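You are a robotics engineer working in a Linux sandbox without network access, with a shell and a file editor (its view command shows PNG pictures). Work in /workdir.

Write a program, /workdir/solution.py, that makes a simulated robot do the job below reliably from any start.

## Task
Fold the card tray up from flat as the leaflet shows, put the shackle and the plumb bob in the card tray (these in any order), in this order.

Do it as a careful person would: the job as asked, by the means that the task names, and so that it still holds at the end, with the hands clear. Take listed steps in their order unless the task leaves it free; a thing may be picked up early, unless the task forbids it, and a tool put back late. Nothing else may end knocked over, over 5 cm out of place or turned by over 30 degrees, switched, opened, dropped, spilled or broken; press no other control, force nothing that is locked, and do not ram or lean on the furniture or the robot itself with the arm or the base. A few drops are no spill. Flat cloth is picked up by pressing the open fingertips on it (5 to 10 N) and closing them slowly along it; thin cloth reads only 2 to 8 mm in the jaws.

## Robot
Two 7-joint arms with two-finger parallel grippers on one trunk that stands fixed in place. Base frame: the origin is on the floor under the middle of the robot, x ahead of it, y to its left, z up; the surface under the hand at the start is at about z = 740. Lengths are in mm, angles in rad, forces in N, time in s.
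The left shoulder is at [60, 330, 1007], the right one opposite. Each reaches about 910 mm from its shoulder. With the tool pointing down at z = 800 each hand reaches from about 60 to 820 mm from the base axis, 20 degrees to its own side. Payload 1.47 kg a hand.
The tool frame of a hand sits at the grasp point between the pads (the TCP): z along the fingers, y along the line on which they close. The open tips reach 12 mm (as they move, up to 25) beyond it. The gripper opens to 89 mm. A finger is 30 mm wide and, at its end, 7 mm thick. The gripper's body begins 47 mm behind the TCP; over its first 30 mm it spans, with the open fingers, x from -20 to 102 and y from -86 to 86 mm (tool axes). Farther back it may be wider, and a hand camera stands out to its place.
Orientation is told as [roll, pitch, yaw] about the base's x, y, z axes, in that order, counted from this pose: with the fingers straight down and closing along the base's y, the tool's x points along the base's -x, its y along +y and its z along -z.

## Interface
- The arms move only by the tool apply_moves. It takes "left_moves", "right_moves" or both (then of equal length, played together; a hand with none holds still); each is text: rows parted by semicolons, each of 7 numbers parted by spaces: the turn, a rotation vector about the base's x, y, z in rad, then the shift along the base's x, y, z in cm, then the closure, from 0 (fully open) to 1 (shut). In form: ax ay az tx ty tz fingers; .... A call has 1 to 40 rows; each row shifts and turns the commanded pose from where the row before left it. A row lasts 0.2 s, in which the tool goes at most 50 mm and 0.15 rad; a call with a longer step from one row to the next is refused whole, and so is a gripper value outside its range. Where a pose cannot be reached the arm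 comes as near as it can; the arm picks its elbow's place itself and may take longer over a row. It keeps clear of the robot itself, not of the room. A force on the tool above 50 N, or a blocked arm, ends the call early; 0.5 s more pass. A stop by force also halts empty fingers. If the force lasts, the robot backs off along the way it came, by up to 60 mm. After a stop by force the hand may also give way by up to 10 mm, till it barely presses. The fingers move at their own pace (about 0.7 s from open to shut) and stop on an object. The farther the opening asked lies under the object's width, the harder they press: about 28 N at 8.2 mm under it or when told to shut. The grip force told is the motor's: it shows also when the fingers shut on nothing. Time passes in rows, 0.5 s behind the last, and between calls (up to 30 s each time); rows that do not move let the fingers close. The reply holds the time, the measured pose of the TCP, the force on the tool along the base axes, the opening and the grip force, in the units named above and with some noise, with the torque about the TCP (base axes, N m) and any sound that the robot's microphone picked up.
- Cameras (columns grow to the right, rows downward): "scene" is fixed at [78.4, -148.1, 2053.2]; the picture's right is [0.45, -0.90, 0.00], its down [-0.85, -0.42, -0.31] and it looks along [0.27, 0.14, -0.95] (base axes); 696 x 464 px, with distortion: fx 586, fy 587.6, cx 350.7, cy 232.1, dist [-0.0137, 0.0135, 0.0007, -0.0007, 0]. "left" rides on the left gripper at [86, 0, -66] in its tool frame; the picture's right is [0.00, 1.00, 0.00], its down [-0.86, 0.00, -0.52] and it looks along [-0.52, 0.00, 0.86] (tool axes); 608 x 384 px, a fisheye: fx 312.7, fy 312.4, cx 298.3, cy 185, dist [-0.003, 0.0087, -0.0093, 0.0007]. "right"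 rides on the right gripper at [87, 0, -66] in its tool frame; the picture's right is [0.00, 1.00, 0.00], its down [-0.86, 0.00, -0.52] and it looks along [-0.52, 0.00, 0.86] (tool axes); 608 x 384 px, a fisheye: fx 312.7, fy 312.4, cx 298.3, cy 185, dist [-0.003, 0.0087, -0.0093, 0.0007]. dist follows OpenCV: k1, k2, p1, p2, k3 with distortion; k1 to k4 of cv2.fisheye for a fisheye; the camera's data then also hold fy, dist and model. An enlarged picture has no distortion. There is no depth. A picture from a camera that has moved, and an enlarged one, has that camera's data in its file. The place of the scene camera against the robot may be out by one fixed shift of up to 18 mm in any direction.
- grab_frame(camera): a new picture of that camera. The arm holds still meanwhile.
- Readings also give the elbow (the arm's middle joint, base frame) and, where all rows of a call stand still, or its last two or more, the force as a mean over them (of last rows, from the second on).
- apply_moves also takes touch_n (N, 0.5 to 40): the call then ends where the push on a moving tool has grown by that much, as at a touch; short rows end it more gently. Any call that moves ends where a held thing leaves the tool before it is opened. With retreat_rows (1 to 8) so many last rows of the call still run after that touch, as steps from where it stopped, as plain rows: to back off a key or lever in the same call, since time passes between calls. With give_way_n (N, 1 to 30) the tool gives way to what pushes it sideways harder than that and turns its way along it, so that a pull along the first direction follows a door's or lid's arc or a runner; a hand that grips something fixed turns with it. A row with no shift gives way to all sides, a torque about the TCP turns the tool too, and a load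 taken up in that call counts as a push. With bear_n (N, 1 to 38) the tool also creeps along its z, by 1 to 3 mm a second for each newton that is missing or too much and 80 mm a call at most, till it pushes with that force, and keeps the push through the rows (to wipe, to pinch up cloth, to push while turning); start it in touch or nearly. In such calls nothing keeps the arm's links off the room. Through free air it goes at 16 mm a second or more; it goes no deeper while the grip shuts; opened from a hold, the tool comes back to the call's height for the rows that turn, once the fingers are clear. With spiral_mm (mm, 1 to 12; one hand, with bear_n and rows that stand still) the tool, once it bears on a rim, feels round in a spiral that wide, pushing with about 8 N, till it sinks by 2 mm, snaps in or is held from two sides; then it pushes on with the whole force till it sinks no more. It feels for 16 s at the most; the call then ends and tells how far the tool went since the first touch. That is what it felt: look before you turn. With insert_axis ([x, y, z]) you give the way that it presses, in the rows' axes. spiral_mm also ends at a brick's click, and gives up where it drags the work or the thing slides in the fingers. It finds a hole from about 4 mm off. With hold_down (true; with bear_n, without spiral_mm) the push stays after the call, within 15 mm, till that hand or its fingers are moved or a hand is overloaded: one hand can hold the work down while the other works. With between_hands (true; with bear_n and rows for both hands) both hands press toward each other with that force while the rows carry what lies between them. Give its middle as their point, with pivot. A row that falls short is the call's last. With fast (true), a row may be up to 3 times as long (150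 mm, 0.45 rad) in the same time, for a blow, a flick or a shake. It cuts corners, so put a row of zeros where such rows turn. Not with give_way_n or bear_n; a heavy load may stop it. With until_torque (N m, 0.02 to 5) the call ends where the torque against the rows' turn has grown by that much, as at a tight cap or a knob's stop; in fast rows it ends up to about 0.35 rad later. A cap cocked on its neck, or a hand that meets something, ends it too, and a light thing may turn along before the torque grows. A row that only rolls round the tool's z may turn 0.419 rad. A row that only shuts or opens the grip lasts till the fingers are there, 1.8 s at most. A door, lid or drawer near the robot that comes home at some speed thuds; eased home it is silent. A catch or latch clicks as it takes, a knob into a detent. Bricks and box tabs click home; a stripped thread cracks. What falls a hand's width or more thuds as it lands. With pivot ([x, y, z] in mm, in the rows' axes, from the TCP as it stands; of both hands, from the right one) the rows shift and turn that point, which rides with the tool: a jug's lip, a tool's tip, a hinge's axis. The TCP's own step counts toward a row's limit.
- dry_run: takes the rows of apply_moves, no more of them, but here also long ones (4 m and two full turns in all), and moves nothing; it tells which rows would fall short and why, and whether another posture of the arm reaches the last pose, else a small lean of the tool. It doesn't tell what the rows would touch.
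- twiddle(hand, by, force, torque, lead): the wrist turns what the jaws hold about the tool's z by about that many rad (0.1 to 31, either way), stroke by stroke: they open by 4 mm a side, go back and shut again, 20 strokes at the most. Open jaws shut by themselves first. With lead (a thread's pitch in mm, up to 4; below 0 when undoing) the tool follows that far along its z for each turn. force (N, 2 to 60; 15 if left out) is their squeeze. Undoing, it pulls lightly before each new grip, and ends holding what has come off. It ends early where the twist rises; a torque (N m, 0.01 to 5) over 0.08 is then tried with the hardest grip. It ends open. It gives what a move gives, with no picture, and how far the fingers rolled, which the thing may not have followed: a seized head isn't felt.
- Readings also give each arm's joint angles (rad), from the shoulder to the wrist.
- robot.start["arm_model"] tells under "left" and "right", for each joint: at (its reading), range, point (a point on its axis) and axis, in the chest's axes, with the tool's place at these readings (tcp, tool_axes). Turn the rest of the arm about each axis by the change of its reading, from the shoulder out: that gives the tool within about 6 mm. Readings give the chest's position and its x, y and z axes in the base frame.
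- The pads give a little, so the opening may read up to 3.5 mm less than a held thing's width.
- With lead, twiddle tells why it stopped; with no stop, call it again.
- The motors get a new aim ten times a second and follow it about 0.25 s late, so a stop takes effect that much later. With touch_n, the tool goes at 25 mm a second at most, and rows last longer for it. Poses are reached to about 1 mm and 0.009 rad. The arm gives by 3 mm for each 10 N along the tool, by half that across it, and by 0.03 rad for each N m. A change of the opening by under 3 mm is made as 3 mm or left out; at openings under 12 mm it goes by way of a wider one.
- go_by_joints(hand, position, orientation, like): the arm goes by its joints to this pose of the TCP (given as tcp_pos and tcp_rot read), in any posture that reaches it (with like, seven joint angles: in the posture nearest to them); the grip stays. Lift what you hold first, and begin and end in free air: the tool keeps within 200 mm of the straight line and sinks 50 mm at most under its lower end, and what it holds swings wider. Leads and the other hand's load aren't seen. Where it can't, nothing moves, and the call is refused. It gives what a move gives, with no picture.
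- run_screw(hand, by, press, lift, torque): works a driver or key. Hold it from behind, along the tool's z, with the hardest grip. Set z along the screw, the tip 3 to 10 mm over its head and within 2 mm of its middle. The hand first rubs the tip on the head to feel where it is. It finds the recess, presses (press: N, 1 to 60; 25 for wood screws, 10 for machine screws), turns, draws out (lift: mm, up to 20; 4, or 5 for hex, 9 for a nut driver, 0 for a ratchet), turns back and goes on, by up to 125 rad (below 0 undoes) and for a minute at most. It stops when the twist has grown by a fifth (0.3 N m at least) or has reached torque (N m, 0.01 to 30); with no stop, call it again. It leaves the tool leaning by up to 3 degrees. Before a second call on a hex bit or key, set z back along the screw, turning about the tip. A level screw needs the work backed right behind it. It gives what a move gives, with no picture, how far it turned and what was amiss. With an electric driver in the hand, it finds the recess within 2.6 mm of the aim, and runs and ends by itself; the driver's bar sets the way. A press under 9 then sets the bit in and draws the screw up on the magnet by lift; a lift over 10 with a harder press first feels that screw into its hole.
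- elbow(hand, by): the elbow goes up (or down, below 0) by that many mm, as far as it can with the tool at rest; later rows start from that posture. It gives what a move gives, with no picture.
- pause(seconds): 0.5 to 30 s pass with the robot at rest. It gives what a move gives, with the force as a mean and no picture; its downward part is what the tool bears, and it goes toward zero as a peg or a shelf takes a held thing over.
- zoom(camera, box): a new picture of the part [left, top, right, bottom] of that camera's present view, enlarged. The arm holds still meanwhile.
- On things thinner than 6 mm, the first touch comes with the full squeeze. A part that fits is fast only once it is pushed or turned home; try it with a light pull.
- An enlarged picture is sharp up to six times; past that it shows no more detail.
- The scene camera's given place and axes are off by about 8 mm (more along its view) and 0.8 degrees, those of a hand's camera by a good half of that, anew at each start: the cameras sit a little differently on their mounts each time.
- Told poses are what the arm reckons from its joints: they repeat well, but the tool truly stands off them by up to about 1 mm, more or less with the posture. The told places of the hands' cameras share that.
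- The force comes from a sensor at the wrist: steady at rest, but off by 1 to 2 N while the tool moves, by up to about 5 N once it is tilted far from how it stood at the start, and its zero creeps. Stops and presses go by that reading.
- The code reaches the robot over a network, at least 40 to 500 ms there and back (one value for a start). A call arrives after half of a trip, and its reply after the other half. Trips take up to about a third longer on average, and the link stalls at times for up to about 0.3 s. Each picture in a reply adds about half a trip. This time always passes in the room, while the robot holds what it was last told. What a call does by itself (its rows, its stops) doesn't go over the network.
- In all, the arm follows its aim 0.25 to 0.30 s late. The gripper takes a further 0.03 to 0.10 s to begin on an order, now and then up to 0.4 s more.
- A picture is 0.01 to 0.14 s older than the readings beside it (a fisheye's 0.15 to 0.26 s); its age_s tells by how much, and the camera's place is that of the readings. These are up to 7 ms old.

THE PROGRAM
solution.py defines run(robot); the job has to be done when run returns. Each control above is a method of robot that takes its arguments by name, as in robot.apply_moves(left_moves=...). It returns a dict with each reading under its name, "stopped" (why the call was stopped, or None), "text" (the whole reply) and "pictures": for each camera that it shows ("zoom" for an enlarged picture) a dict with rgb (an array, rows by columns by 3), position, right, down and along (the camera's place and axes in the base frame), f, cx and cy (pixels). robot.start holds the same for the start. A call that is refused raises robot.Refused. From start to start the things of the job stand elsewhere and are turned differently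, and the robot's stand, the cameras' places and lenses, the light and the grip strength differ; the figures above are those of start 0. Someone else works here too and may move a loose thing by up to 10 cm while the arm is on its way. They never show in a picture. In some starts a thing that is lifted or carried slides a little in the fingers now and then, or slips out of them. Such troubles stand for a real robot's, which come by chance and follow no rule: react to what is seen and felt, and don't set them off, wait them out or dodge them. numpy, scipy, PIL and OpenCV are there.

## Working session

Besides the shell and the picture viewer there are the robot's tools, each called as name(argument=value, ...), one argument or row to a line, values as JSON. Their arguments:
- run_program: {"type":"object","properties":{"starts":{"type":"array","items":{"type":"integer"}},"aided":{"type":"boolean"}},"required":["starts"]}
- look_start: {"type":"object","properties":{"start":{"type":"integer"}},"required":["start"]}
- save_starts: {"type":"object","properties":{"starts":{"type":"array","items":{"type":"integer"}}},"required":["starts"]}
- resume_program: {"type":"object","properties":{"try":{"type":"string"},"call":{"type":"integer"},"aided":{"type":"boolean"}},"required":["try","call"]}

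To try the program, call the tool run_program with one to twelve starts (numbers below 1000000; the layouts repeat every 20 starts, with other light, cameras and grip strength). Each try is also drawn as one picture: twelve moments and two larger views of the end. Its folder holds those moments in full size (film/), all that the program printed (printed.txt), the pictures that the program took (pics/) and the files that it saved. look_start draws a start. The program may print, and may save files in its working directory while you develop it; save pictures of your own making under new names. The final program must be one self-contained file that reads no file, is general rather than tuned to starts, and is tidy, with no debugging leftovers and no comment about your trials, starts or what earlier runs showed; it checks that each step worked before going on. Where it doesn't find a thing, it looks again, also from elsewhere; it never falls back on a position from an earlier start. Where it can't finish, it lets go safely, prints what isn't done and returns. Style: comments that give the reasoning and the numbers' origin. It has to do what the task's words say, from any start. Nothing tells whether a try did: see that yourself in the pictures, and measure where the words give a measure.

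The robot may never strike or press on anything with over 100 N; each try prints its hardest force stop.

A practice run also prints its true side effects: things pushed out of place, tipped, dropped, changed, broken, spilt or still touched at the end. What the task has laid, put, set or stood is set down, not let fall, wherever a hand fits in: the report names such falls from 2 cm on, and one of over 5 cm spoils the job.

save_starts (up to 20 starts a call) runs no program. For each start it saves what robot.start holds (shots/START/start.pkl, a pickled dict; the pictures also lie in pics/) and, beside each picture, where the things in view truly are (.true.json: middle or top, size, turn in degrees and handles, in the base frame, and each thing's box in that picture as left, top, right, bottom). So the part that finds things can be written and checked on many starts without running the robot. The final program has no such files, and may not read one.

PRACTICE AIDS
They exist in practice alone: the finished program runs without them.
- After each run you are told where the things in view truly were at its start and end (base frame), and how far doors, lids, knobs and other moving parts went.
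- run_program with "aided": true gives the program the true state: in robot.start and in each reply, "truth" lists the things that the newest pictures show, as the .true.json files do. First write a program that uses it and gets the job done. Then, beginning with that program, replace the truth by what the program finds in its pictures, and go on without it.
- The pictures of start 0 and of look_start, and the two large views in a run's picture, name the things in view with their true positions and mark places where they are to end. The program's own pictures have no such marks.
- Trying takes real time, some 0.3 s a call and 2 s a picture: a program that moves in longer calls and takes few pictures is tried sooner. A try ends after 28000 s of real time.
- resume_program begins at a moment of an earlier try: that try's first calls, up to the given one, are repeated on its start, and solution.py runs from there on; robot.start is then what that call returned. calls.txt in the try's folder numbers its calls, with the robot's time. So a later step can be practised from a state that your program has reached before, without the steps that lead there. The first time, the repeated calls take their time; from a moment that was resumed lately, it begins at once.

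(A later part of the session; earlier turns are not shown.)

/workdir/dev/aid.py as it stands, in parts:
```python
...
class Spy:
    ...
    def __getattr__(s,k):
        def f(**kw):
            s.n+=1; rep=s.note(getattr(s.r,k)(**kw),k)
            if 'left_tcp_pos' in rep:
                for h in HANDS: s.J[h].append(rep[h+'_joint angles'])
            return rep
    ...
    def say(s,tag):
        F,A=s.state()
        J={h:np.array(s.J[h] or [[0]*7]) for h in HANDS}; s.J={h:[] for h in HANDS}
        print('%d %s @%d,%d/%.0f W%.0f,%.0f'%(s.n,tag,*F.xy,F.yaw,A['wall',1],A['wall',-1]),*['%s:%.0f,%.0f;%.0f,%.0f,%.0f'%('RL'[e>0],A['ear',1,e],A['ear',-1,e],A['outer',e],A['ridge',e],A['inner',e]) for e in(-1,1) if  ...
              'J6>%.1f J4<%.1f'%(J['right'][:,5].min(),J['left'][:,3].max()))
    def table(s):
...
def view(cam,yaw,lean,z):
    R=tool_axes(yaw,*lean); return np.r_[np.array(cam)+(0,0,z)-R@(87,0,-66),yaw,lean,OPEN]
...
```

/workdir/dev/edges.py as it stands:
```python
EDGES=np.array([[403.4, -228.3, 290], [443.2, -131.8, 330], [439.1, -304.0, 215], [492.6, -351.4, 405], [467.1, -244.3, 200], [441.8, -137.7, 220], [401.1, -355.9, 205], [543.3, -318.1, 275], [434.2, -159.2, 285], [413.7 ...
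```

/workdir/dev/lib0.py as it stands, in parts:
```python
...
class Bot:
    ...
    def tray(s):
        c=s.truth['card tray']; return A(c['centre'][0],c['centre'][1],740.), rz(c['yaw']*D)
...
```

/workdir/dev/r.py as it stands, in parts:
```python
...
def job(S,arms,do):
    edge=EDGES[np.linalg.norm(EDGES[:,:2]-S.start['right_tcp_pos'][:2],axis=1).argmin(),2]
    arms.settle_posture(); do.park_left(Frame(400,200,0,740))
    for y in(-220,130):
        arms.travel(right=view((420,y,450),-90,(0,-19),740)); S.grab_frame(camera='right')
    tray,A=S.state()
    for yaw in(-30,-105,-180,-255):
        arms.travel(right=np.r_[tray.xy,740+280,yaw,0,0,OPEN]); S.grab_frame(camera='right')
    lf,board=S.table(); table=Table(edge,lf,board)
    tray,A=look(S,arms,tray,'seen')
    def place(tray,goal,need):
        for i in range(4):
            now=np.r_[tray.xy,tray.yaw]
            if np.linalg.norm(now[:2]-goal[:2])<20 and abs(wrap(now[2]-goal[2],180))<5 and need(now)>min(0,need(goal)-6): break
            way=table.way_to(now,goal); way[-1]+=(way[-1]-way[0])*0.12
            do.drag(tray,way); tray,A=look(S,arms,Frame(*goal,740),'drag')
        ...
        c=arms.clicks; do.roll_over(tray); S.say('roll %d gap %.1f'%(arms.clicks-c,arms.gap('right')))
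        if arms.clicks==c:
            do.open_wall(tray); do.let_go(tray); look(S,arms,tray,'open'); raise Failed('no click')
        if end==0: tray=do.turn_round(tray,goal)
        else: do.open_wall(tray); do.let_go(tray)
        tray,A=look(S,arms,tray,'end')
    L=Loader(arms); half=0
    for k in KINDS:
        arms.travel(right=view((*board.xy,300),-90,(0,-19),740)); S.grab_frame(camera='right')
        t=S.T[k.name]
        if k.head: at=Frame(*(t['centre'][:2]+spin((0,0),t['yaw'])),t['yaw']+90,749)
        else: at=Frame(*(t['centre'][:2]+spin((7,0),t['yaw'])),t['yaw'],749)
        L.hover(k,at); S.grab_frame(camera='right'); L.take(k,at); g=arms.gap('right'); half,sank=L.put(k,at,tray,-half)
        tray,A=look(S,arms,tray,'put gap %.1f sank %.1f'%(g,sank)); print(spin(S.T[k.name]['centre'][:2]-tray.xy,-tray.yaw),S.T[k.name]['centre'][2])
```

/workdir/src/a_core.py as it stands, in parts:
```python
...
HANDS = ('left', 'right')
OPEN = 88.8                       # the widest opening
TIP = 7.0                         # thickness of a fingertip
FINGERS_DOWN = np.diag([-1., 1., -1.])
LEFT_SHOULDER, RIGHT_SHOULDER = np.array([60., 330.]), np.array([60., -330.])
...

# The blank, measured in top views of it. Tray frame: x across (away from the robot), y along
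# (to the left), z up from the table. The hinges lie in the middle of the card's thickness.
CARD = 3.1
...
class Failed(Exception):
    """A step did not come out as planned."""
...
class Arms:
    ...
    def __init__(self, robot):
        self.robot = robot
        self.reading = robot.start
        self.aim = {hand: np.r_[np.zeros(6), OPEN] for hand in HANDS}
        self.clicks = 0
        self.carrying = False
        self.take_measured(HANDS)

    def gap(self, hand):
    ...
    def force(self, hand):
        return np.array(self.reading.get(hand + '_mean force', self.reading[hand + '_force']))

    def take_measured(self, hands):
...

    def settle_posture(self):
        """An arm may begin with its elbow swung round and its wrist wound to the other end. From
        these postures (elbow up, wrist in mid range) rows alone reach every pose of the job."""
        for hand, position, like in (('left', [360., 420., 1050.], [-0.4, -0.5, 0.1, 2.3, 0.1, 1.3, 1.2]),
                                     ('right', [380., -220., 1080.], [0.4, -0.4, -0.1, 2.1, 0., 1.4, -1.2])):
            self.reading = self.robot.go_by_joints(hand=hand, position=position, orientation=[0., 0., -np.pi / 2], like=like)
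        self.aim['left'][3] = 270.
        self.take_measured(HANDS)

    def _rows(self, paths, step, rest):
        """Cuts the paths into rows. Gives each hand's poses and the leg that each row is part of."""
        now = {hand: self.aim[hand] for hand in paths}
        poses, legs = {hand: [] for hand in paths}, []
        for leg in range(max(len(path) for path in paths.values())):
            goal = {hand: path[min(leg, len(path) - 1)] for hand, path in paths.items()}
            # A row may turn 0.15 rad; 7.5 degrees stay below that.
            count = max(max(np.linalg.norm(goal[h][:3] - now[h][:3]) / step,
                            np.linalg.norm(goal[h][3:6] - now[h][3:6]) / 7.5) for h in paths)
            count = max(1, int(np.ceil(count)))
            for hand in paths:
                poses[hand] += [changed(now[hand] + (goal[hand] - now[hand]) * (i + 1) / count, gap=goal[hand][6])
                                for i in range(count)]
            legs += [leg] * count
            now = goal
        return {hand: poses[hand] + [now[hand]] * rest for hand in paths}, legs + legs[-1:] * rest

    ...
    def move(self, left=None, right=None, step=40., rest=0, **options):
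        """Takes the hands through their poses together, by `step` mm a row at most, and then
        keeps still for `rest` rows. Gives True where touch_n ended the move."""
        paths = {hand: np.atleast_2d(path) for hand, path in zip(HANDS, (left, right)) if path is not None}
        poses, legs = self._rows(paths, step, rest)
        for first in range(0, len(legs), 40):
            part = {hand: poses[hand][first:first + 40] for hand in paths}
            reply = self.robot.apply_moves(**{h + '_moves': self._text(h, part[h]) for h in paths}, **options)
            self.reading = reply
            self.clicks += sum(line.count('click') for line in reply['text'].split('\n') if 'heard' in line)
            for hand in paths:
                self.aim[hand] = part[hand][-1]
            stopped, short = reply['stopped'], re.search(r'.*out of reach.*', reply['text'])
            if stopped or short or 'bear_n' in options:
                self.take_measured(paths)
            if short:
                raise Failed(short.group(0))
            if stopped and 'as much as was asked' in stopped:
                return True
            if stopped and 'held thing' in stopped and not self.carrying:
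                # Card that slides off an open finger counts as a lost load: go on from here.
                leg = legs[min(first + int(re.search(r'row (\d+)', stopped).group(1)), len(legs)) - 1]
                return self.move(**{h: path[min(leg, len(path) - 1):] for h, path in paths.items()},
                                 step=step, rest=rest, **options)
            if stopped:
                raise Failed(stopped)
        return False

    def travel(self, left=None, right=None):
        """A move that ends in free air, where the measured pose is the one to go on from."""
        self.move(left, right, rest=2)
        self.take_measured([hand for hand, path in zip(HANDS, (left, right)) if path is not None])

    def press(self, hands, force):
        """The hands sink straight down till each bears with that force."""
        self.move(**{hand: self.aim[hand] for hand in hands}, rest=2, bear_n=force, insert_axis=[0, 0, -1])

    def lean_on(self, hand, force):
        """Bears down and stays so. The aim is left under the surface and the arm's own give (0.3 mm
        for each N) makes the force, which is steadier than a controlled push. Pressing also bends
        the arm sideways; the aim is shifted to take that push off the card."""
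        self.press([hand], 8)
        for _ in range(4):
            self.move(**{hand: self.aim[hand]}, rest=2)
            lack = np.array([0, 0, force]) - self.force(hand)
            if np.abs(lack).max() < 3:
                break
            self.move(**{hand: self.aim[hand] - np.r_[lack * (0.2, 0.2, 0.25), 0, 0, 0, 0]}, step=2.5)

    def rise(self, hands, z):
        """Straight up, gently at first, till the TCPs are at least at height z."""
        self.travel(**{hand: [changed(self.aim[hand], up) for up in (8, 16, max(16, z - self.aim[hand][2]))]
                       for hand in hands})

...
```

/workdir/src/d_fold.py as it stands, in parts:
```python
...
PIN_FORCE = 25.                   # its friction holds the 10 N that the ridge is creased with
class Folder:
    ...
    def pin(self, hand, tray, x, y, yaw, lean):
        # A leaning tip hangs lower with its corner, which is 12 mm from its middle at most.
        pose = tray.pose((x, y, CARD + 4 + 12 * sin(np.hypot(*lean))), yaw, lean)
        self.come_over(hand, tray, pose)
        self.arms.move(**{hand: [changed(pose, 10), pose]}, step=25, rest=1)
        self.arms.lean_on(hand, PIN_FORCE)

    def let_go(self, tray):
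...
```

View /workdir/v/o.png

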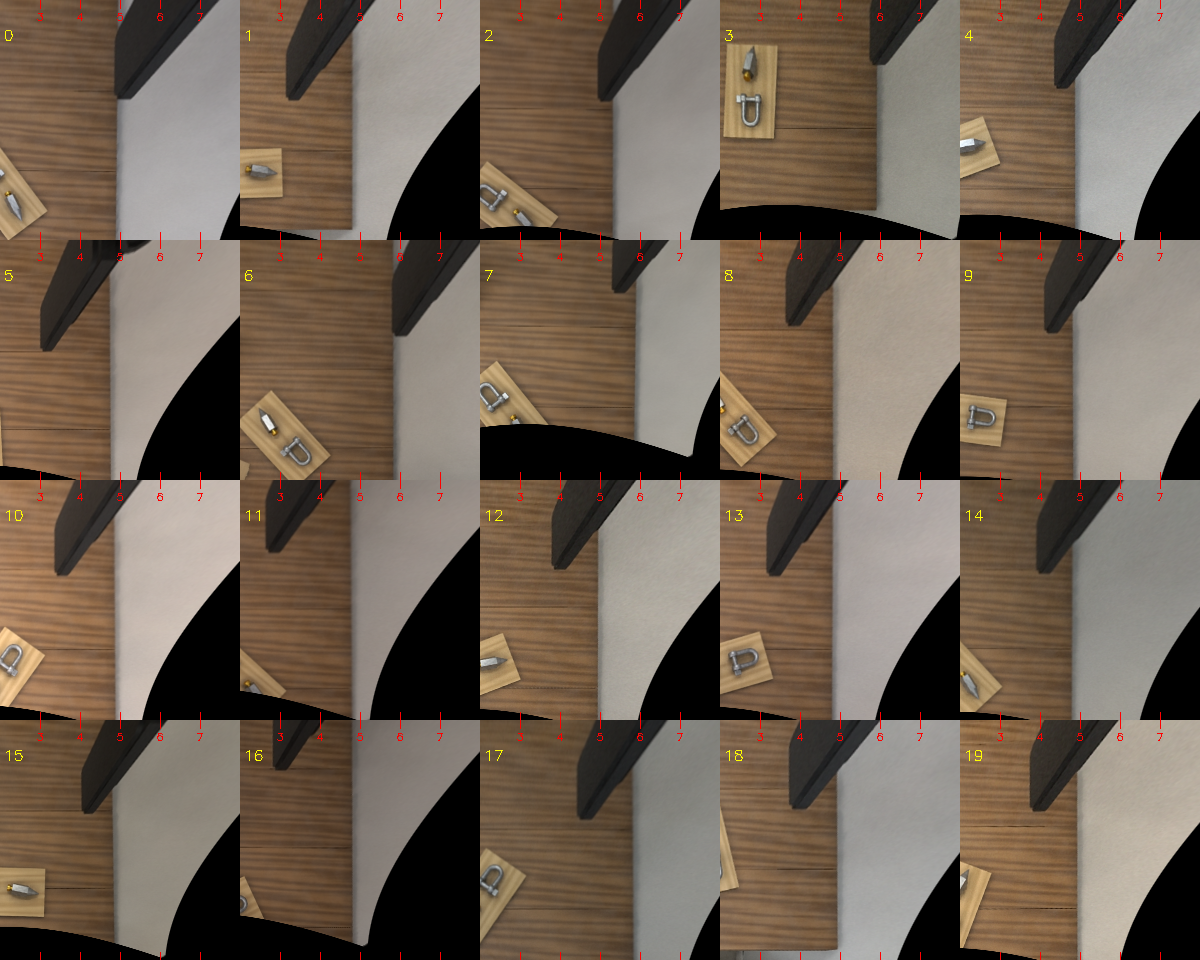

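```bash
cd /workdir; cat > dev/lg.py <<'E'
import sys,re
run,a,b=sys.argv[1],int(sys.argv[2]),int(sys.argv[3])
for blk in open('runs/%s/log.txt'%run).read().split('=== ')[1:]:
    n=int(blk.split()[0])
    if not a<=n<=b or 'tcp_pos' not in blk: continue
    g=lambda k:(re.search(k+r': (.*)',blk) or [0,''])[1].replace(', ',' ')
    f=lambda h:'%s %s g%s'%(g(h+'_tcp_pos'),'['+' '.join('%.0f'%float(x) for x in (g(h+'_mean force') or g(h+'_force'))[1:-1].split())+']',g(h+'_finger_gap'))
    print(n,'L',f('left'),'R',f('right'),g('heard'),(re.search(r'stopped.{60}',blk) or [''])[0])
E
python3 dev/lg.py 034_start3 42 60; echo; python3 dev/lg.py 034_start3 159 182; echo;  python3 dev/lg.py 031_start12 115 128
```

```text
42 L [359.8 446.3 970.5] [0 -0 -0] g0.0 R [423.2 144.0 833.7] [-0 0 -1] g0.0  
43 L [359.8 446.4 970.5] [0 -0 -0] g0.0 R [422.3 143.9 773.9] [-0 1 -1] g0.0  
44 L [359.7 446.3 970.5] [0 -0 -0] g0.0 R [422.7 145.0 767.2] [-1 -0 2] g0.0  
45 L [359.7 446.3 970.5] [0 -0 -0] g0.0 R [422.7 145.0 767.2] [-2 -1 5] g0.0  
46 L [359.5 446.2 970.6] [0 0 -0] g0.0 R [423.2 145.6 767.0] [-4 -4 14] g0.0  
47 L [359.5 446.2 970.6] [0 -0 -0] g0.0 R [423.2 145.6 767.0] [-4 -4 14] g0.0  
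48 L [359.5 446.2 970.6] [0 -0 -0] g0.0 R [423.1 145.5 766.9] [-3 -3 16] g0.0  
49 L [359.5 446.2 970.6] [0 -0 -0] g0.0 R [423.1 145.6 766.9] [-3 -3 15] g0.0  
50 L [359.5 446.2 970.6] [-0 0 -0] g0.0 R [423.1 145.5 766.9] [-3 -3 18] g0.0  
51 L [359.5 446.2 970.6] [0 -0 -0] g0.0 R [423.1 145.5 766.9] [-3 -3 18] g0.0  
52 L [359.5 446.2 970.6] [0 0 -0] g0.0 R [423.1 145.5 766.8] [-3 -3 21] g0.0  
53 L [603.5 147.8 833.7] [0 0 -1] g43.5 R [423.1 145.5 766.8] [-3 -3 21] g0.0  
54 L [603.7 147.8 773.4] [0 0 -1] g43.5 R [423.1 145.5 766.8] [-3 -3 20] g0.0  
55 L [603.8 147.6 766.6] [-0 0 0] g43.5 R [423.1 145.9 767.9] [-1 -0 2] g0.0  stopped in row 4 (left hand): the force on the tool changed by as m
56 L [604.1 147.5 766.6] [-0 0 2] g43.5 R [423.1 145.9 767.9] [-0 0 2] g0.0  
57 L [583.5 148.9 806.6] [5 1 -1] g44.7 R [421.4 146.6 768.7] [-3 -0 5] g0.0  
58 L [509.4 147.1 914.5] [4 1 6] g44.4 R [421.5 146.6 767.8] [-3 0 3] g0.0  
59 L [605.7 148.1 790.2] [-0 0 0] g43.5 R [422.5 146.6 768.3] [-2 1 4] g0.0  
60 L [605.8 148.7 889.3] [-0 0 -0] g43.5 R [422.9 145.1 901.3] [-1 0 -0] g0.0  

159 L [494.4 194.4 833.6] [0 -0 -1] g0.0 R [529.9 50.2 933.7] [-1 -0 -0] g88.8  
160 L [494.3 193.7 773.9] [0 -0 -0] g0.0 R [529.9 50.1 933.6] [-1 0 -0] g88.8  
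161 L [495.0 193.7 769.1] [-2 -0 4] g0.0 R [529.6 49.9 933.9] [-1 -0 -0] g88.8  
162 L [495.0 193.7 769.1] [-3 -0 9] g0.0 R [529.6 49.9 933.9] [-1 -0 -0] g88.8  
163 L [495.0 193.6 768.8] [-7 1 18] g0.0 R [529.4 49.9 934.0] [-1 0 -0] g88.8  
164 L [495.1 193.6 768.8] [-7 1 18] g0.0 R [529.4 49.9 934.0] [-1 0 -0] g88.8  
165 L [495.0 193.6 768.8] [-5 1 19] g0.0 R [529.4 49.9 934.0] [-1 0 -0] g88.8  
166 L [495.0 193.6 768.8] [-5 1 19] g0.0 R [529.4 49.9 934.0] [-1 0 -0] g88.8  
167 L [495.0 193.6 768.8] [-6 0 23] g0.0 R [529.3 49.9 934.0] [-1 0 -0] g88.8  
168 L [495.0 193.6 768.8] [-6 0 22] g0.0 R [529.3 49.9 934.0] [-1 0 -0] g88.8  
169 L [494.9 193.7 768.8] [-3 -0 21] g0.0 R [529.4 49.9 934.0] [-1 0 -0] g88.8  
170 L [494.9 193.7 768.8] [-3 -0 21] g0.0 R [498.3 -30.8 836.7] [-1 -0 -0] g43.5  
171 L [494.9 193.7 768.8] [-3 -0 21] g0.0 R [498.9 -30.5 775.8] [-1 -0 0] g43.5  
172 L [494.8 193.8 769.3] [-1 0 2] g0.0 R [498.9 -30.2 767.6] [-1 -0 1] g43.5  stopped in row 5 (right hand): the force on the tool changed by as 
173 L [494.8 193.8 769.3] [-1 0 1] g0.0 R [498.8 -30.0 767.8] [-2 -1 2] g43.5  
174 L [494.8 193.8 769.4] [-0 0 1] g0.0 R [498.8 -18.5 767.8] [-1 -3 3] g44.4  
175 L [494.9 193.9 769.4] [-0 1 1] g0.0 R [498.4 -17.0 771.6] [-1 -2 -0] g44.1  
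176 L [494.8 193.7 769.3] [0 0 0] g0.0 R [498.4 -12.8 778.6] [-1 -0 -0] g43.5  
177 L [494.8 193.7 769.3] [-0 0 1] g0.0 R [498.7 -8.4 789.2] [-1 -0 0] g43.5  
178 L [494.8 193.7 769.3] [-0 0 1] g0.0 R [498.0 -1.0 797.5] [-1 -1 0] g43.5  
179 L [494.8 193.7 769.3] [-0 0 1] g0.0 R [498.2 6.9 803.9] [-1 -0 0] g43.5  
180 L [494.8 193.7 769.3] [-0 0 1] g0.0 R [499.2 -34.5 773.9] [-2 -1 1] g43.5  
181 L [494.9 194.1 769.3] [-1 1 1] g0.0 R [496.7 116.6 829.7] [-2 -3 4] g44.1  
182 L [494.9 193.6 769.3] [-1 0 2] g0.0 R [498.7 -1.7 885.3] [-2 -2 1] g43.5  

115 L [378.3 237.4 769.5] [-7 0 19] g0.0 R [416.4 94.9 933.9] [0 -0 -0] g88.9  
116 L [378.3 237.4 769.6] [-9 -2 26] g0.0 R [428.6 18.8 835.5] [0 0 -0] g44.5  
117 L [378.4 237.5 769.6] [-9 -2 26] g0.0 R [429.0 19.3 776.1] [0 0 -0] g44.5  
118 L [378.4 237.5 769.6] [-9 -2 25] g0.0 R [429.0 18.7 767.3] [0 0 0] g44.5  stopped in row 5 (right hand): the force on the tool changed by as 
119 L [378.4 237.5 769.6] [-9 -1 26] g0.0 R [429.0 19.8 767.1] [0 -1 2] g44.8  
120 L [378.5 237.5 769.6] [-9 -2 25] g0.0 R [426.0 31.2 767.2] [1 -4 3] g45.2  
121 L [378.5 237.5 769.6] [-8 -1 25] g0.0 R [426.1 31.3 770.6] [2 -5 -0] g45.2  
122 L [378.5 237.5 769.6] [-8 -1 24] g0.0 R [425.9 32.5 777.2] [2 -7 0] g45.6  
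123 L [378.6 237.6 769.6] [-8 -1 25] g0.0 R [425.0 36.2 787.1] [2 -8 1] g46.0  
124 L [378.7 237.7 769.6] [-8 -1 25] g0.0 R [423.5 42.9 797.6] [1 -9 4] g46.0  
125 L [378.7 237.7 769.6] [-8 -1 24] g0.0 R [421.5 51.8 806.0] [-0 -9 7] g46.0  
126 L [378.7 237.8 769.6] [-8 1 25] g0.0 R [429.3 16.2 773.7] [0 -0 -0] g44.5  
127 L [379.0 238.1 769.6] [-8 1 25] g0.0 R [395.3 163.4 831.2] [-0 -4 6] g44.8  
128 L [379.0 238.0 769.6] [-7 0 24] g0.0 R [421.9 48.0 885.2] [0 -0 -0] g44.5  
```

```bash
cd /workdir; python3 - <<'E'
s=open('src/a_core.py').read()
a=s.index('    def lean_on('); b=s.index('    def rise(')
s=s[:a]+'''    def lean_on(self, hand):
        """A hand that touches the card bears down on it and stays so. Its aim is left under the
        surface and the arm's own give (0.3 mm for each N) makes the force, which is steadier than
        a controlled push. The arm also bends sideways; that push is taken off the card."""
        self.leaning = None
        for _ in range(5):
            lack = np.array([0, 0, PIN_FORCE]) - self.force(hand)
            if np.abs(lack).max() < 3.5:
                break
            self.move(**{hand: self.aim[hand] - np.r_[lack * (0.4, 0.4, 0.33), 0, 0, 0, 0]}, step=3, rest=3)
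        self.leaning = hand

'''+s[b:]
s=s.replace("FINGERS_DOWN = np","PIN_FORCE = 25.                   # its friction holds the 10 N that the card is creased with\nFINGERS_DOWN = np",1)
s=s.replace("        self.carrying = False\n","        self.carrying = False\n        self.leaning = None       # the hand that pins the card\n",1)
s=s.replace('''        poses, legs = self._rows(paths, step, rest)
''','''        if self.leaning in paths:
            self.leaning = None
        poses, legs = self._rows(paths, step, rest)
''')
a=s.index("            if stopped or short or"); b=s.index("        return False")
s=s[:a]+'''            if stopped or short or 'bear_n' in options:
                self.take_measured(HANDS if stopped else paths)
            if short:
                raise Failed(short.group(0))
            if not stopped:
                continue
            touched = 'as much as was asked' in stopped
            # Card that slides off an open finger counts as a lost load, which is no harm.
            if not touched and ('held thing' not in stopped or self.carrying):
                raise Failed(stopped)
            if self.leaning:      # a stop sets both hands' aims to where they are
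                self.lean_on(self.leaning)
            if touched:
                return True
            leg = legs[min(first + int(re.search(r'row (\\d+)', stopped).group(1)), len(legs)) - 1]
            return self.move(**{hand: path[min(leg, len(path) - 1):] for hand, path in paths.items()},
                             step=step, rest=rest, **options)
'''+s[b:]
a=s.index('    def settle_posture('); b=s.index('    def _rows(')
s=s[:a]+'''    def settle_posture(self):
        """An arm may begin with its elbow swung round and its wrist wound to the other end. From
        these postures (elbow up, wrist in mid range) rows alone reach every pose of the job. The
        right hand goes out and inward, which takes its elbow away from the wall at that side."""
        for hand, position, like in (('left', [360., 420., 1050.], [-0.4, -0.5, 0.1, 2.3, 0.1, 1.3, 1.2]),
                                     ('right', [470., 40., 1060.], [0.8, 0.2, -0.1, 1.5, 0., 1.4, -0.9])):
            self.reading = self.robot.go_by_joints(hand=hand, position=position, orientation=[0., 0., -np.pi / 2], like=like)
            self.aim[hand][3] = LEFT_YAW if hand == 'left' else WALL_YAW
            self.take_measured([hand])
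            if self.reading['stopped']:
                raise Failed(self.reading['stopped'])

'''+s[b:]
s=s.replace('''
# The blank, measured''','''
# The hands' usual yaws; each wrist can turn about 150 degrees to either side of them.
LEFT_YAW = 270.                   # left hand, closing across the tray, camera out to the left
WALL_YAW = -90.                   # right hand, closing across the tray
END_YAW = -180.                   # right hand, closing along the tray, camera on the far side

# The blank, measured''')
open('src/a_core.py','w').write(s)
s=open('src/d_fold.py').read()
import re
s=re.sub(r'LEFT_YAW = 270.*\nWALL_YAW = .*\nEND_YAW = .*\n','',s); s=re.sub(r'PIN_FORCE = .*\n','',s)
s=s.replace("        self.arms.lean_on(hand, PIN_FORCE)\n","        self.arms.press([hand], 12)\n        self.arms.lean_on(hand)\n")
open('src/d_fold.py','w').write(s)
s=open('dev/r.py').read()
s=s.replace('''    for y in(-220,130):
        arms.travel(right=view((420,y,450),-90,(0,-19),740)); S.grab_frame(camera='right')''','''    for y,yaw in((67,-90),(-27,-270)):
        arms.travel(right=np.r_[470,y,1070,yaw,0,0,OPEN]); S.grab_frame(camera='right')''').replace("for yaw in(-30,-105,-180,-255):","for yaw in(-255,-180,-105,-30):").replace("np.r_[tray.xy,740+280,yaw","np.r_[max(tray.xy[0],400),min(tray.xy[1],170),740+280,yaw")
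s=s.replace("arms.travel(right=view((*board.xy,300),-90,(0,-19),740))","arms.travel(right=np.r_[max(board.xy[0],400),max(board.xy[1]+100,-120),970,-270,0,0,OPEN])")
open('dev/r.py','w').write(s)
s=open('dev/aid.py').read()
s=s.replace("for h in HANDS: s.J[h].append(rep[h+'_joint angles'])","for h in HANDS: s.J[h].append(list(rep[h+'_joint angles'])+[rep[h+'_elbow'][1]])").replace("[[0]*7]","[[0]*8]")
s=s.replace("""'J6>%.1f J4<%.1f'%(J['right'][:,5].min(),J['left'][:,3].max()))""","""*(['J6>%.1f'%J['right'][:,5].min()]*int(J['right'][:,5].min()<.3)+['J4<%.1f'%J['left'][:,3].max()]*int(J['left'][:,3].max()>2.8)+['elb%.0f'%J['right'][:,7].min()]*int(J['right'][:,7].min()<-290)))""")
open('dev/aid.py','w').write(s)
E
./mk src/a_core.py src/c_plan.py src/d_fold.py src/e_load.py dev/aid.py dev/edges.py dev/r.py
```

```text
(no output)
```

run_program(
  starts=[3,5,11,15],
  aided=true,
)

```text
start 3: the program ran to its end; ended at 445 s after 182 calls; force stops 0; side effects: none; picture: runs/035_start3/film.png
truly, at the start (base frame, mm): card tray middle [572.0, 41.0, 741.0], turned -110.0 degrees; shackle middle [611.0, -278.0, 759.0], turned 88.0 degrees; card tray inside top [576.0, 39.0, 743.0], turned -110.0 degrees; plumb bob middle [721.0, -282.0, 761.0], turned 168.0 degrees; card tray left front ear middle [534.0, 170.0, 741.0], turned to -0.0 degrees (shut 90.0, open 0.0); goods board middle [666.0, -280.0, 744.0], turned 88.0 degrees; card tray front wall middle [496.0, 68.0, 741.0], turned to -0.0 degrees (shut 90.0, open 0.0); card tray left outer wall middle [609.0, 147.0, 741.0], turned to 0.0 degrees (shut 90.0, open 0.0); card tray right inner wall middle [516.0, -116.0, 741.0], turned to -0.0 degrees (shut 90.0, open 0.0);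 card tray left wall top middle [619.0, 173.0, 741.0], turned to -0.0 degrees (shut 90.0, open 0.0); card tray right front ear middle [461.0, -36.0, 741.0], turned to -0.0 degrees (shut 90.0, open 0.0); card tray left inner wall middle [628.0, 198.0, 741.0], turned to -0.0 degrees (shut 90.0, open 0.0); card tray right wall top middle [525.0, -91.0, 741.0], turned to -0.0 degrees (shut 90.0, open 0.0); card tray right outer wall middle [534.0, -65.0, 741.0], turned to 0.0 degrees (shut 90.0, open 0.0); card tray right back ear middle [610.0, -89.0, 741.0], turned to -0.0 degrees (shut 90.0, open 0.0); card tray left back ear middle [683.0, 117.0, 741.0], turned to 0.0 degrees (shut 90.0, open 0.0)
truly, at the end (base frame, mm): card tray middle [495.0, 152.0, 741.0], turned -91.0 degrees; shackle middle [611.0, -278.0, 759.0], turned 88.0 degrees; card tray inside top [499.0, 152.0, 743.0], turned -91.0 degrees; plumb bob middle [721.0, -282.0, 761.0], turned 168.0 degrees; card tray right back ear middle [526.0, 66.0, 765.0], turned to 87.3 degrees (shut 90.0, open 0.0); card tray right front ear middle [461.0, 67.0, 765.0], turned to 88.7 degrees (shut 90.0, open 0.0); card tray right outer wall middle [494.0, 39.0, 742.0], turned to 0.0 degrees (shut 90.0, open 0.0); card tray back wall middle [552.0, 151.0, 766.0], turned to 88.9 degrees (shut 90.0, open 0.0); card tray right wall top middle [493.0, 12.0, 742.0], turned to 0.0 degrees (shut 90.0, open 0.0); card tray right inner wall middle [493.0, -15.0, 742.0], turned to -0.0 degrees (shut 90.0, open 0.0); card tray front wall middle [437.0, 152.0, 766.0], turned to 87.9 degrees (shut 90.0, open 0.0); card tray left back ear middle [569.0, 254.0, 764.0], turned to -43.5 degrees (shut 90.0, open 0.0); card tray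 left front ear middle [421.0, 255.0, 764.0], turned to -44.3 degrees (shut 90.0, open 0.0); card tray left outer wall middle [496.0, 264.0, 742.0], turned to 0.0 degrees (shut 90.0, open 0.0); card tray left inner wall middle [496.0, 319.0, 742.0], turned to -0.0 degrees (shut 90.0, open 0.0); leaflet middle [803.0, 147.0, 873.0], turned -79.0 degrees
truly, parts that move: card tray left front ear turns from 90 (shut) to 0 (open) degrees: -0 at the start, -77.6 to 0.4 on the way, -44.3 at the end; card tray front wall turns from 90 (shut) to 0 (open) degrees: -0 at the start, -0 to 160.4 on the way, 87.9 at the end; card tray left outer wall turns from 90 (shut) to 0 (open) degrees: 0 at the start, 0 to 2.6 on the way, 0 at the end; card tray right inner wall turns from 90 (shut) to 0 (open) degrees: -0 at the start, -0 to 0.2 on the way, -0 at the end; card tray left wall top turns from 90 (shut) to 0 (open) degrees: -0 at the start, -0 to 0.2 on the way, 0.1 at the end; card tray right front ear turns from 90 (shut) to 0 (open) degrees: -0 at the start, -77.6 to 159 on the way, 88.7 at the end; card tray left inner wall turns from 90 (shut) to 0 (open) degrees: -0 at the start, -0 to -0 on the way, -0 at the end; card tray right wall top turns from 90 (shut) to 0 (open) degrees: -0 at the start, -0 to 0.4 on the way, 0 at the end
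19 seen @572,41/-20 W-0,-0
goal [505. 145.   4.] 12.0 11.0 leaflet [708.3 128.6]
30 drag @517,149/-1 W0,0
55 near @511,147/-0 W1,23
71 far @508,150/-2 W21,28
90 farup @505,149/-2 W96,28 R:-44,0;0,0,-0 L:-44,0;0,0,-0
107 nearup @504,149/-2 W96,96 R:-44,-44;0,0,-0 L:-44,-44;0,0,-0
126 ears @502,150/-1 W89,88 R:87,89;0,0,-0 L:-44,-44;0,0,-0 J6>0.2
155 flap @498,151/-1 W89,88 R:87,89;0,0,-0 L:-44,-44;0,0,-0
165 ridge 0N @499,151/-1 W89,88 R:87,89;0,0,-0 L:-44,-44;0,0,-0 elb-293
174 roll 0 gap 8.1 @499,151/-1 W89,88 R:87,89;0,0,-0 L:-44,-44;0,0,-0 elb-298
182 open @495,152/-1 W89,88 R:87,89;0,0,-0 L:-44,-44;0,0,-0
182 FAILED no click @495,152/-1 W89,88 R:87,89;0,0,-0 L:-44,-44;0,0,-0 J6>0.0

start 5: the program ran to its end; ended at 65 s after 24 calls; force stops 1, the hardest at 50 N; side effects: card tray right front ear is still touched; card tray left side is still touched; picture: runs/035_start5/film.png
truly, at the start (base frame, mm): card tray middle [394.0, 151.0, 741.0], turned 176.0 degrees; shackle middle [430.0, -142.0, 759.0], turned -87.0 degrees; card tray inside top [393.0, 147.0, 743.0], turned 176.0 degrees; plumb bob middle [321.0, -148.0, 761.0], turned -7.0 degrees; card tray left front ear middle [508.0, 222.0, 741.0], turned to -0.0 degrees (shut 90.0, open 0.0); goods board middle [376.0, -145.0, 744.0], turned -87.0 degrees; card tray front wall middle [399.0, 232.0, 741.0], turned to -0.0 degrees (shut 90.0, open 0.0); card tray left outer wall middle [506.0, 143.0, 741.0], turned to 0.0 degrees (shut 90.0, open 0.0); card tray left wall top middle [533.0, 141.0, 741.0], turned to -0.0 degrees (shut 90.0, open 0.0); card tray left inner wall middle [560.0, 139.0, 741.0], turned to -0.0 degrees (shut 90.0, open 0.0); card tray left back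 ear middle [497.0, 64.0, 741.0], turned to 0.0 degrees (shut 90.0, open 0.0); card tray back wall middle [388.0, 71.0, 741.0], turned to -0.0 degrees (shut 90.0, open 0.0); card tray right front ear middle [290.0, 238.0, 741.0], turned to -0.0 degrees (shut 90.0, open 0.0); card tray right outer wall middle [281.0, 159.0, 741.0], turned to -0.0 degrees (shut 90.0, open 0.0); leaflet middle [745.0, 163.0, 873.0], turned -87.0 degrees; card tray right wall top middle [254.0, 161.0, 741.0], turned to -0.0 degrees (shut 90.0, open 0.0)
truly, at the end (base frame, mm): card tray middle [420.0, 150.0, 741.0], turned 134.0 degrees; shackle middle [430.0, -142.0, 759.0], turned -87.0 degrees; card tray inside top [417.0, 147.0, 743.0], turned 134.0 degrees; plumb bob middle [321.0, -148.0, 761.0], turned -7.0 degrees; card tray right front ear middle [401.0, 284.0, 741.0], turned to -0.0 degrees (shut 90.0, open 0.0); card tray left outer wall middle [498.0, 69.0, 741.0], turned to -0.0 degrees (shut 90.0, open 0.0); card tray left wall top middle [517.0, 49.0, 742.0], turned to 0.1 degrees (shut 90.0, open 0.0); card tray left back ear middle [438.0, 16.0, 742.0], turned to 0.0 degrees (shut 90.0, open 0.0); card tray right outer wall middle [342.0, 231.0, 741.0], turned to -0.0 degrees (shut 90.0, open 0.0); card tray left inner wall middle [535.0, 30.0, 742.0], turned to -0.0 degrees (shut 90.0, open 0.0); card tray right wall top middle [323.0, 251.0, 742.0], turned to 0.1 degrees (shut 90.0, open 0.0); card tray right inner wall middle [304.0, 271.0, 742.0], turned to 0.0 degrees (shut 90.0, open 0.0); card tray left front ear middle [553.0, 126.0, 742.0], turned to 0.0 degrees (shut 90.0, open 0.0); card tray front wall middle [478.0, 206.0, 742.0], turned to 0.0 degrees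 (shut 90.0, open 0.0); card tray back wall middle [361.0, 94.0, 742.0], turned to 0.0 degrees (shut 90.0, open 0.0); card tray right back ear middle [287.0, 174.0, 742.0], turned to 0.0 degrees (shut 90.0, open 0.0)
truly, parts that move: card tray left front ear turns from 90 (shut) to 0 (open) degrees: -0 at the start, -0 to -0 on the way, 0 at the end; card tray front wall turns from 90 (shut) to 0 (open) degrees: -0 at the start, -0 to -0 on the way, 0 at the end; card tray left outer wall turns from 90 (shut) to 0 (open) degrees: 0 at the start, 0 to 0 on the way, -0 at the end; card tray left wall top turns from 90 (shut) to 0 (open) degrees: -0 at the start, -0 to 0.1 on the way, 0.1 at the end; card tray left inner wall turns from 90 (shut) to 0 (open) degrees: -0 at the start, -0 to -0 on the way, -0 at the end; card tray left back ear turns from 90 (shut) to 0 (open) degrees: 0 at the start, 0 to 0 on the way, 0 at the end; card tray back wall turns from 90 (shut) to 0 (open) degrees: -0 at the start, -0 to -0 on the way, 0 at the end; card tray right front ear turns from 90 (shut) to 0 (open) degrees: -0 at the start, -0 to -0 on the way, -0 at the end
19 seen @394,151/86 W-0,-0 elb-344
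goal [440. 165.   4.] 36.0 11.0 leaflet [648.6 157.9]
24 FAILED stopped in row 21 (left hand): the force on the tool passed its limit at 50 N (the readings are from after the stop); the commanded pose is now the me @420,150/44 W0,0 J4<2.8

start 11: the program ran to its end; ended at 229 s after 97 calls; force stops 0; side effects: none; picture: runs/035_start11/film.png
truly, at the start (base frame, mm): card tray middle [329.0, 248.0, 741.0], turned -115.0 degrees; shackle middle [445.0, -151.0, 759.0], turned -43.0 degrees; card tray inside top [333.0, 246.0, 743.0], turned -115.0 degrees; plumb bob middle [371.0, -232.0, 761.0], turned 37.0 degrees; card tray back wall middle [403.0, 214.0, 741.0], turned to -0.0 degrees (shut 90.0, open 0.0); leaflet middle [637.0, 274.0, 873.0], turned -103.0 degrees; goods board middle [409.0, -191.0, 744.0], turned -43.0 degrees; card tray left back ear middle [448.0, 313.0, 741.0], turned to 0.0 degrees (shut 90.0, open 0.0); card tray right back ear middle [355.0, 115.0, 741.0], turned to -0.0 degrees (shut 90.0, open 0.0); card tray left outer wall middle [377.0, 350.0, 741.0], turned to 0.0 degrees (shut 90.0, open 0.0); card tray right outer wall middle [282.0, 146.0, 741.0], turned to 0.0 degrees (shut 90.0, open 0.0); card tray left wall top middle [389.0, 374.0, 741.0], turned to -0.0 degrees (shut 90.0, open 0.0); card tray front wall middle [256.0, 282.0, 741.0], turned to -0.0 degrees (shut 90.0, open 0.0); card tray right wall top middle [270.0, 121.0, 741.0], turned to -0.0 degrees (shut 90.0, open 0.0); card tray left inner wall middle [400.0, 399.0, 741.0], turned to -0.0 degrees (shut 90.0, open 0.0); card tray left front ear middle [304.0, 380.0, 741.0], turned to -0.0 degrees (shut 90.0, open 0.0)
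truly, at the end (base frame, mm): card tray middle [296.0, 119.0, 741.0], turned -101.0 degrees; shackle middle [445.0, -151.0, 759.0], turned -43.0 degrees; card tray inside top [300.0, 118.0, 743.0], turned -101.0 degrees; plumb bob middle [371.0, -232.0, 761.0], turned 37.0 degrees; card tray front wall middle [220.0, 133.0, 753.0], turned to 29.1 degrees (shut 90.0, open 0.0); card tray right front ear middle [201.0, 25.0, 753.0], turned to 0.0 degrees (shut 90.0, open 0.0); card tray left front ear middle [241.0, 240.0, 753.0], turned to 0.0 degrees (shut 90.0, open 0.0); card tray back wall middle [350.0, 109.0, 766.0], turned to 95.5 degrees (shut 90.0, open 0.0); card tray right outer wall middle [276.0, 8.0, 742.0], turned to 0.2 degrees (shut 90.0, open 0.0); card tray left outer wall middle [317.0, 229.0, 742.0], turned to 0.2 degrees (shut 90.0, open 0.0); card tray right wall top middle [271.0, -19.0, 742.0], turned to 0.0 degrees (shut 90.0, open 0.0); card tray left wall top middle [322.0, 256.0, 742.0], turned to 0.1 degrees (shut 90.0, open 0.0); card tray right back ear middle [348.0, 5.0, 766.0], turned to -43.3 degrees (shut 90.0, open 0.0); card tray right inner wall middle [266.0, -45.0, 742.0], turned to 0.0 degrees (shut 90.0, open 0.0); card tray left back ear middle [385.0, 207.0, 766.0], turned to -43.3 degrees (shut 90.0, open 0.0); card tray left inner wall middle [327.0, 283.0, 742.0], turned to -0.0 degrees (shut 90.0, open 0.0)
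truly, parts that move: card tray back wall turns from 90 (shut) to 0 (open) degrees: -0 at the start, -0 to 159.8 on the way, 95.5 at the end; card tray left back ear turns from 90 (shut) to 0 (open) degrees: 0 at the start, -76.5 to 0.1 on the way, -43.3 at the end; card tray right back ear turns from 90 (shut) to 0 (open) degrees: -0 at the start, -76.5 to 0.1 on the way, -43.3 at the end; card tray left outer wall turns from 90 (shut) to 0 (open) degrees: 0 at the start, 0 to 2.3 on the way, 0.2 at the end; card tray right outer wall turns from 90 (shut) to 0 (open) degrees: 0 at the start, 0 to 2.4 on the way, 0.2 at the end; card tray left wall top turns from 90 (shut) to 0 (open) degrees: -0 at the start, -0 to 0.1 on the way, 0.1 at the end; card tray front wall turns from 90 (shut) to 0 (open) degrees: -0 at the start, -0 to 64.4 on the way, 29.1 at the end; card tray right wall top turns from 90 (shut) to 0 (open) degrees: -0 at the start, -0.1 to 0.1 on the way, 0 at the end
19 seen @329,248/-25 W-0,-0 elb-296
goal [300. 120.  -8.] 12.0 9.0 leaflet [543.  295.7]
30 drag @302,124/-13 W0,0 J4<2.8 elb-316
41 drag @301,121/-9 W0,0 J4<2.8 elb-306
62 near @301,118/-9 W1,23 elb-297
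78 far @298,122/-11 W21,29 elb-298
96 farup @296,119/-11 W96,29 R:-43,0;0,0,0 L:-43,0;0,0,-0 elb-297
97 FAILED right hand out of reach, approached as far as the arm can: row 12 (row 12: the arm would meet the other arm; short by 11.0 mm and 0.07 rad) @296,119/-11 W96,29 R:-43,0;0,0,0 L:-43,0;0,0,-0

start 15: the program ran to its end; ended at 417 s after 194 calls; force stops 0; side effects: none; picture: runs/035_start15/film.png
truly, at the start (base frame, mm): card tray middle [419.0, 111.0, 741.0], turned 74.0 degrees; shackle middle [475.0, -142.0, 759.0], turned -2.0 degrees; card tray inside top [415.0, 112.0, 743.0], turned 74.0 degrees; plumb bob middle [472.0, -251.0, 761.0], turned 78.0 degrees; goods board middle [474.0, -196.0, 744.0], turned -2.0 degrees; card tray right outer wall middle [450.0, 219.0, 741.0], turned to 0.0 degrees (shut 90.0, open 0.0); card tray front wall middle [496.0, 89.0, 741.0], turned to -0.0 degrees (shut 90.0, open 0.0); card tray right wall top middle [457.0, 245.0, 741.0], turned to -0.0 degrees (shut 90.0, open 0.0); card tray right front ear middle [525.0, 194.0, 741.0], turned to -0.0 degrees (shut 90.0, open 0.0); card tray back wall middle [341.0, 133.0, 741.0], turned to -0.0 degrees (shut 90.0, open 0.0); card tray right back ear middle [373.0, 238.0, 741.0], turned to -0.0 degrees (shut 90.0, open 0.0); card tray right inner wall middle [465.0, 271.0, 741.0], turned to -0.0 degrees (shut 90.0, open 0.0); card tray left outer wall middle [387.0, 3.0, 741.0], turned to 0.0 degrees (shut 90.0, open 0.0); card tray left front ear middle [464.0, -16.0, 741.0], turned to -0.0 degrees (shut 90.0, open 0.0); card tray left back ear middle [312.0, 28.0, 741.0], turned to 0.0 degrees (shut 90.0, open 0.0); card tray left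 wall top middle [380.0, -23.0, 741.0], turned to -0.0 degrees (shut 90.0, open 0.0)
truly, at the end (base frame, mm): card tray middle [388.0, 171.0, 741.0], turned 92.0 degrees; shackle middle [475.0, -142.0, 759.0], turned -2.0 degrees; card tray inside top [384.0, 171.0, 743.0], turned 92.0 degrees; plumb bob middle [472.0, -251.0, 761.0], turned 78.0 degrees; card tray left wall top middle [391.0, 86.0, 791.0], turned to 69.9 degrees (shut 90.0, open 0.0); card tray left front ear middle [424.0, 87.0, 765.0], turned to 89.5 degrees (shut 90.0, open 0.0); card tray left inner wall middle [391.0, 90.0, 768.0], turned to 108.0 degrees (shut 90.0, open 0.0); card tray left outer wall middle [391.0, 82.0, 766.0], turned to 89.7 degrees (shut 90.0, open 0.0); card tray left back ear middle [358.0, 84.0, 765.0], turned to 89.5 degrees (shut 90.0, open 0.0); card tray front wall middle [445.0, 173.0, 766.0], turned to 88.3 degrees (shut 90.0, open 0.0); card tray back wall middle [330.0, 168.0, 766.0], turned to 87.6 degrees (shut 90.0, open 0.0); card tray right inner wall middle [381.0, 337.0, 743.0], turned to -0.0 degrees (shut 90.0, open 0.0); card tray right front ear middle [457.0, 276.0, 764.0], turned to -43.4 degrees (shut 90.0, open 0.0); card tray right wall top middle [382.0, 311.0, 742.0], turned to 0.1 degrees (shut 90.0, open 0.0); card tray right back ear middle [309.0, 270.0, 763.0], turned to -44.8 degrees (shut 90.0, open 0.0); card tray right outer wall middle [383.0, 283.0, 742.0], turned to 1.0 degrees (shut 90.0, open 0.0)
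truly, parts that move: card tray right outer wall turns from 90 (shut) to 0 (open) degrees: 0 at the start, 0 to 3.1 on the way, 1 at the end; card tray front wall turns from 90 (shut) to 0 (open) degrees: -0 at the start, -0 to 160 on the way, 88.3 at the end; card tray right wall top turns from 90 (shut) to 0 (open) degrees: -0 at the start, -0 to 0.1 on the way, 0.1 at the end; card tray right front ear turns from 90 (shut) to 0 (open) degrees: -0 at the start, -76.5 to 0.1 on the way, -43.4 at the end; card tray back wall turns from 90 (shut) to 0 (open) degrees: -0 at the start, -0 to 160.5 on the way, 87.6 at the end; card tray right back ear turns from 90 (shut) to 0 (open) degrees: -0 at the start, -78.6 to 0.1 on the way, -44.8 at the end; card tray right inner wall turns from 90 (shut) to 0 (open) degrees: -0 at the start, -0 to -0 on the way, -0 at the end; card tray left outer wall turns from 90 (shut) to 0 (open) degrees: 0 at the start, -0.1 to 91.3 on the way, 89.7 at the end
19 seen @419,111/-16 W-0,-0 elb-346
goal [405. 175.   4.] 32.0 10.0 leaflet [643.3 152. ]
30 drag @401,177/-2 W0,0
41 drag @404,175/2 W0,0
65 near @401,171/2 W1,23
81 far @398,174/1 W21,29
99 farup @397,172/1 W96,29 R:-43,0;0,0,-0 L:-43,-0;0,0,-0
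116 nearup @394,172/1 W96,96 R:-43,-45;0,0,-0 L:-43,-45;0,0,-0
135 ears @393,172/2 W89,88 R:88,90;0,0,-0 L:-43,-45;0,0,-0 J6>0.1
162 flap @391,172/2 W89,88 R:88,90;47,18,23 L:-43,-45;0,0,-0 elb-294
172 ridge 12N @391,172/2 W88,88 R:88,90;50,38,23 L:-43,-45;0,0,-0 elb-295
186 roll 0 gap 10.4 @392,171/2 W88,88 R:90,90;90,70,108 L:-43,-45;1,0,-0
194 open @388,171/2 W88,88 R:90,90;90,70,108 L:-43,-45;1,0,-0
194 FAILED no click @388,171/2 W88,88 R:90,90;90,70,108 L:-43,-45;1,0,-0 J6>0.0
```

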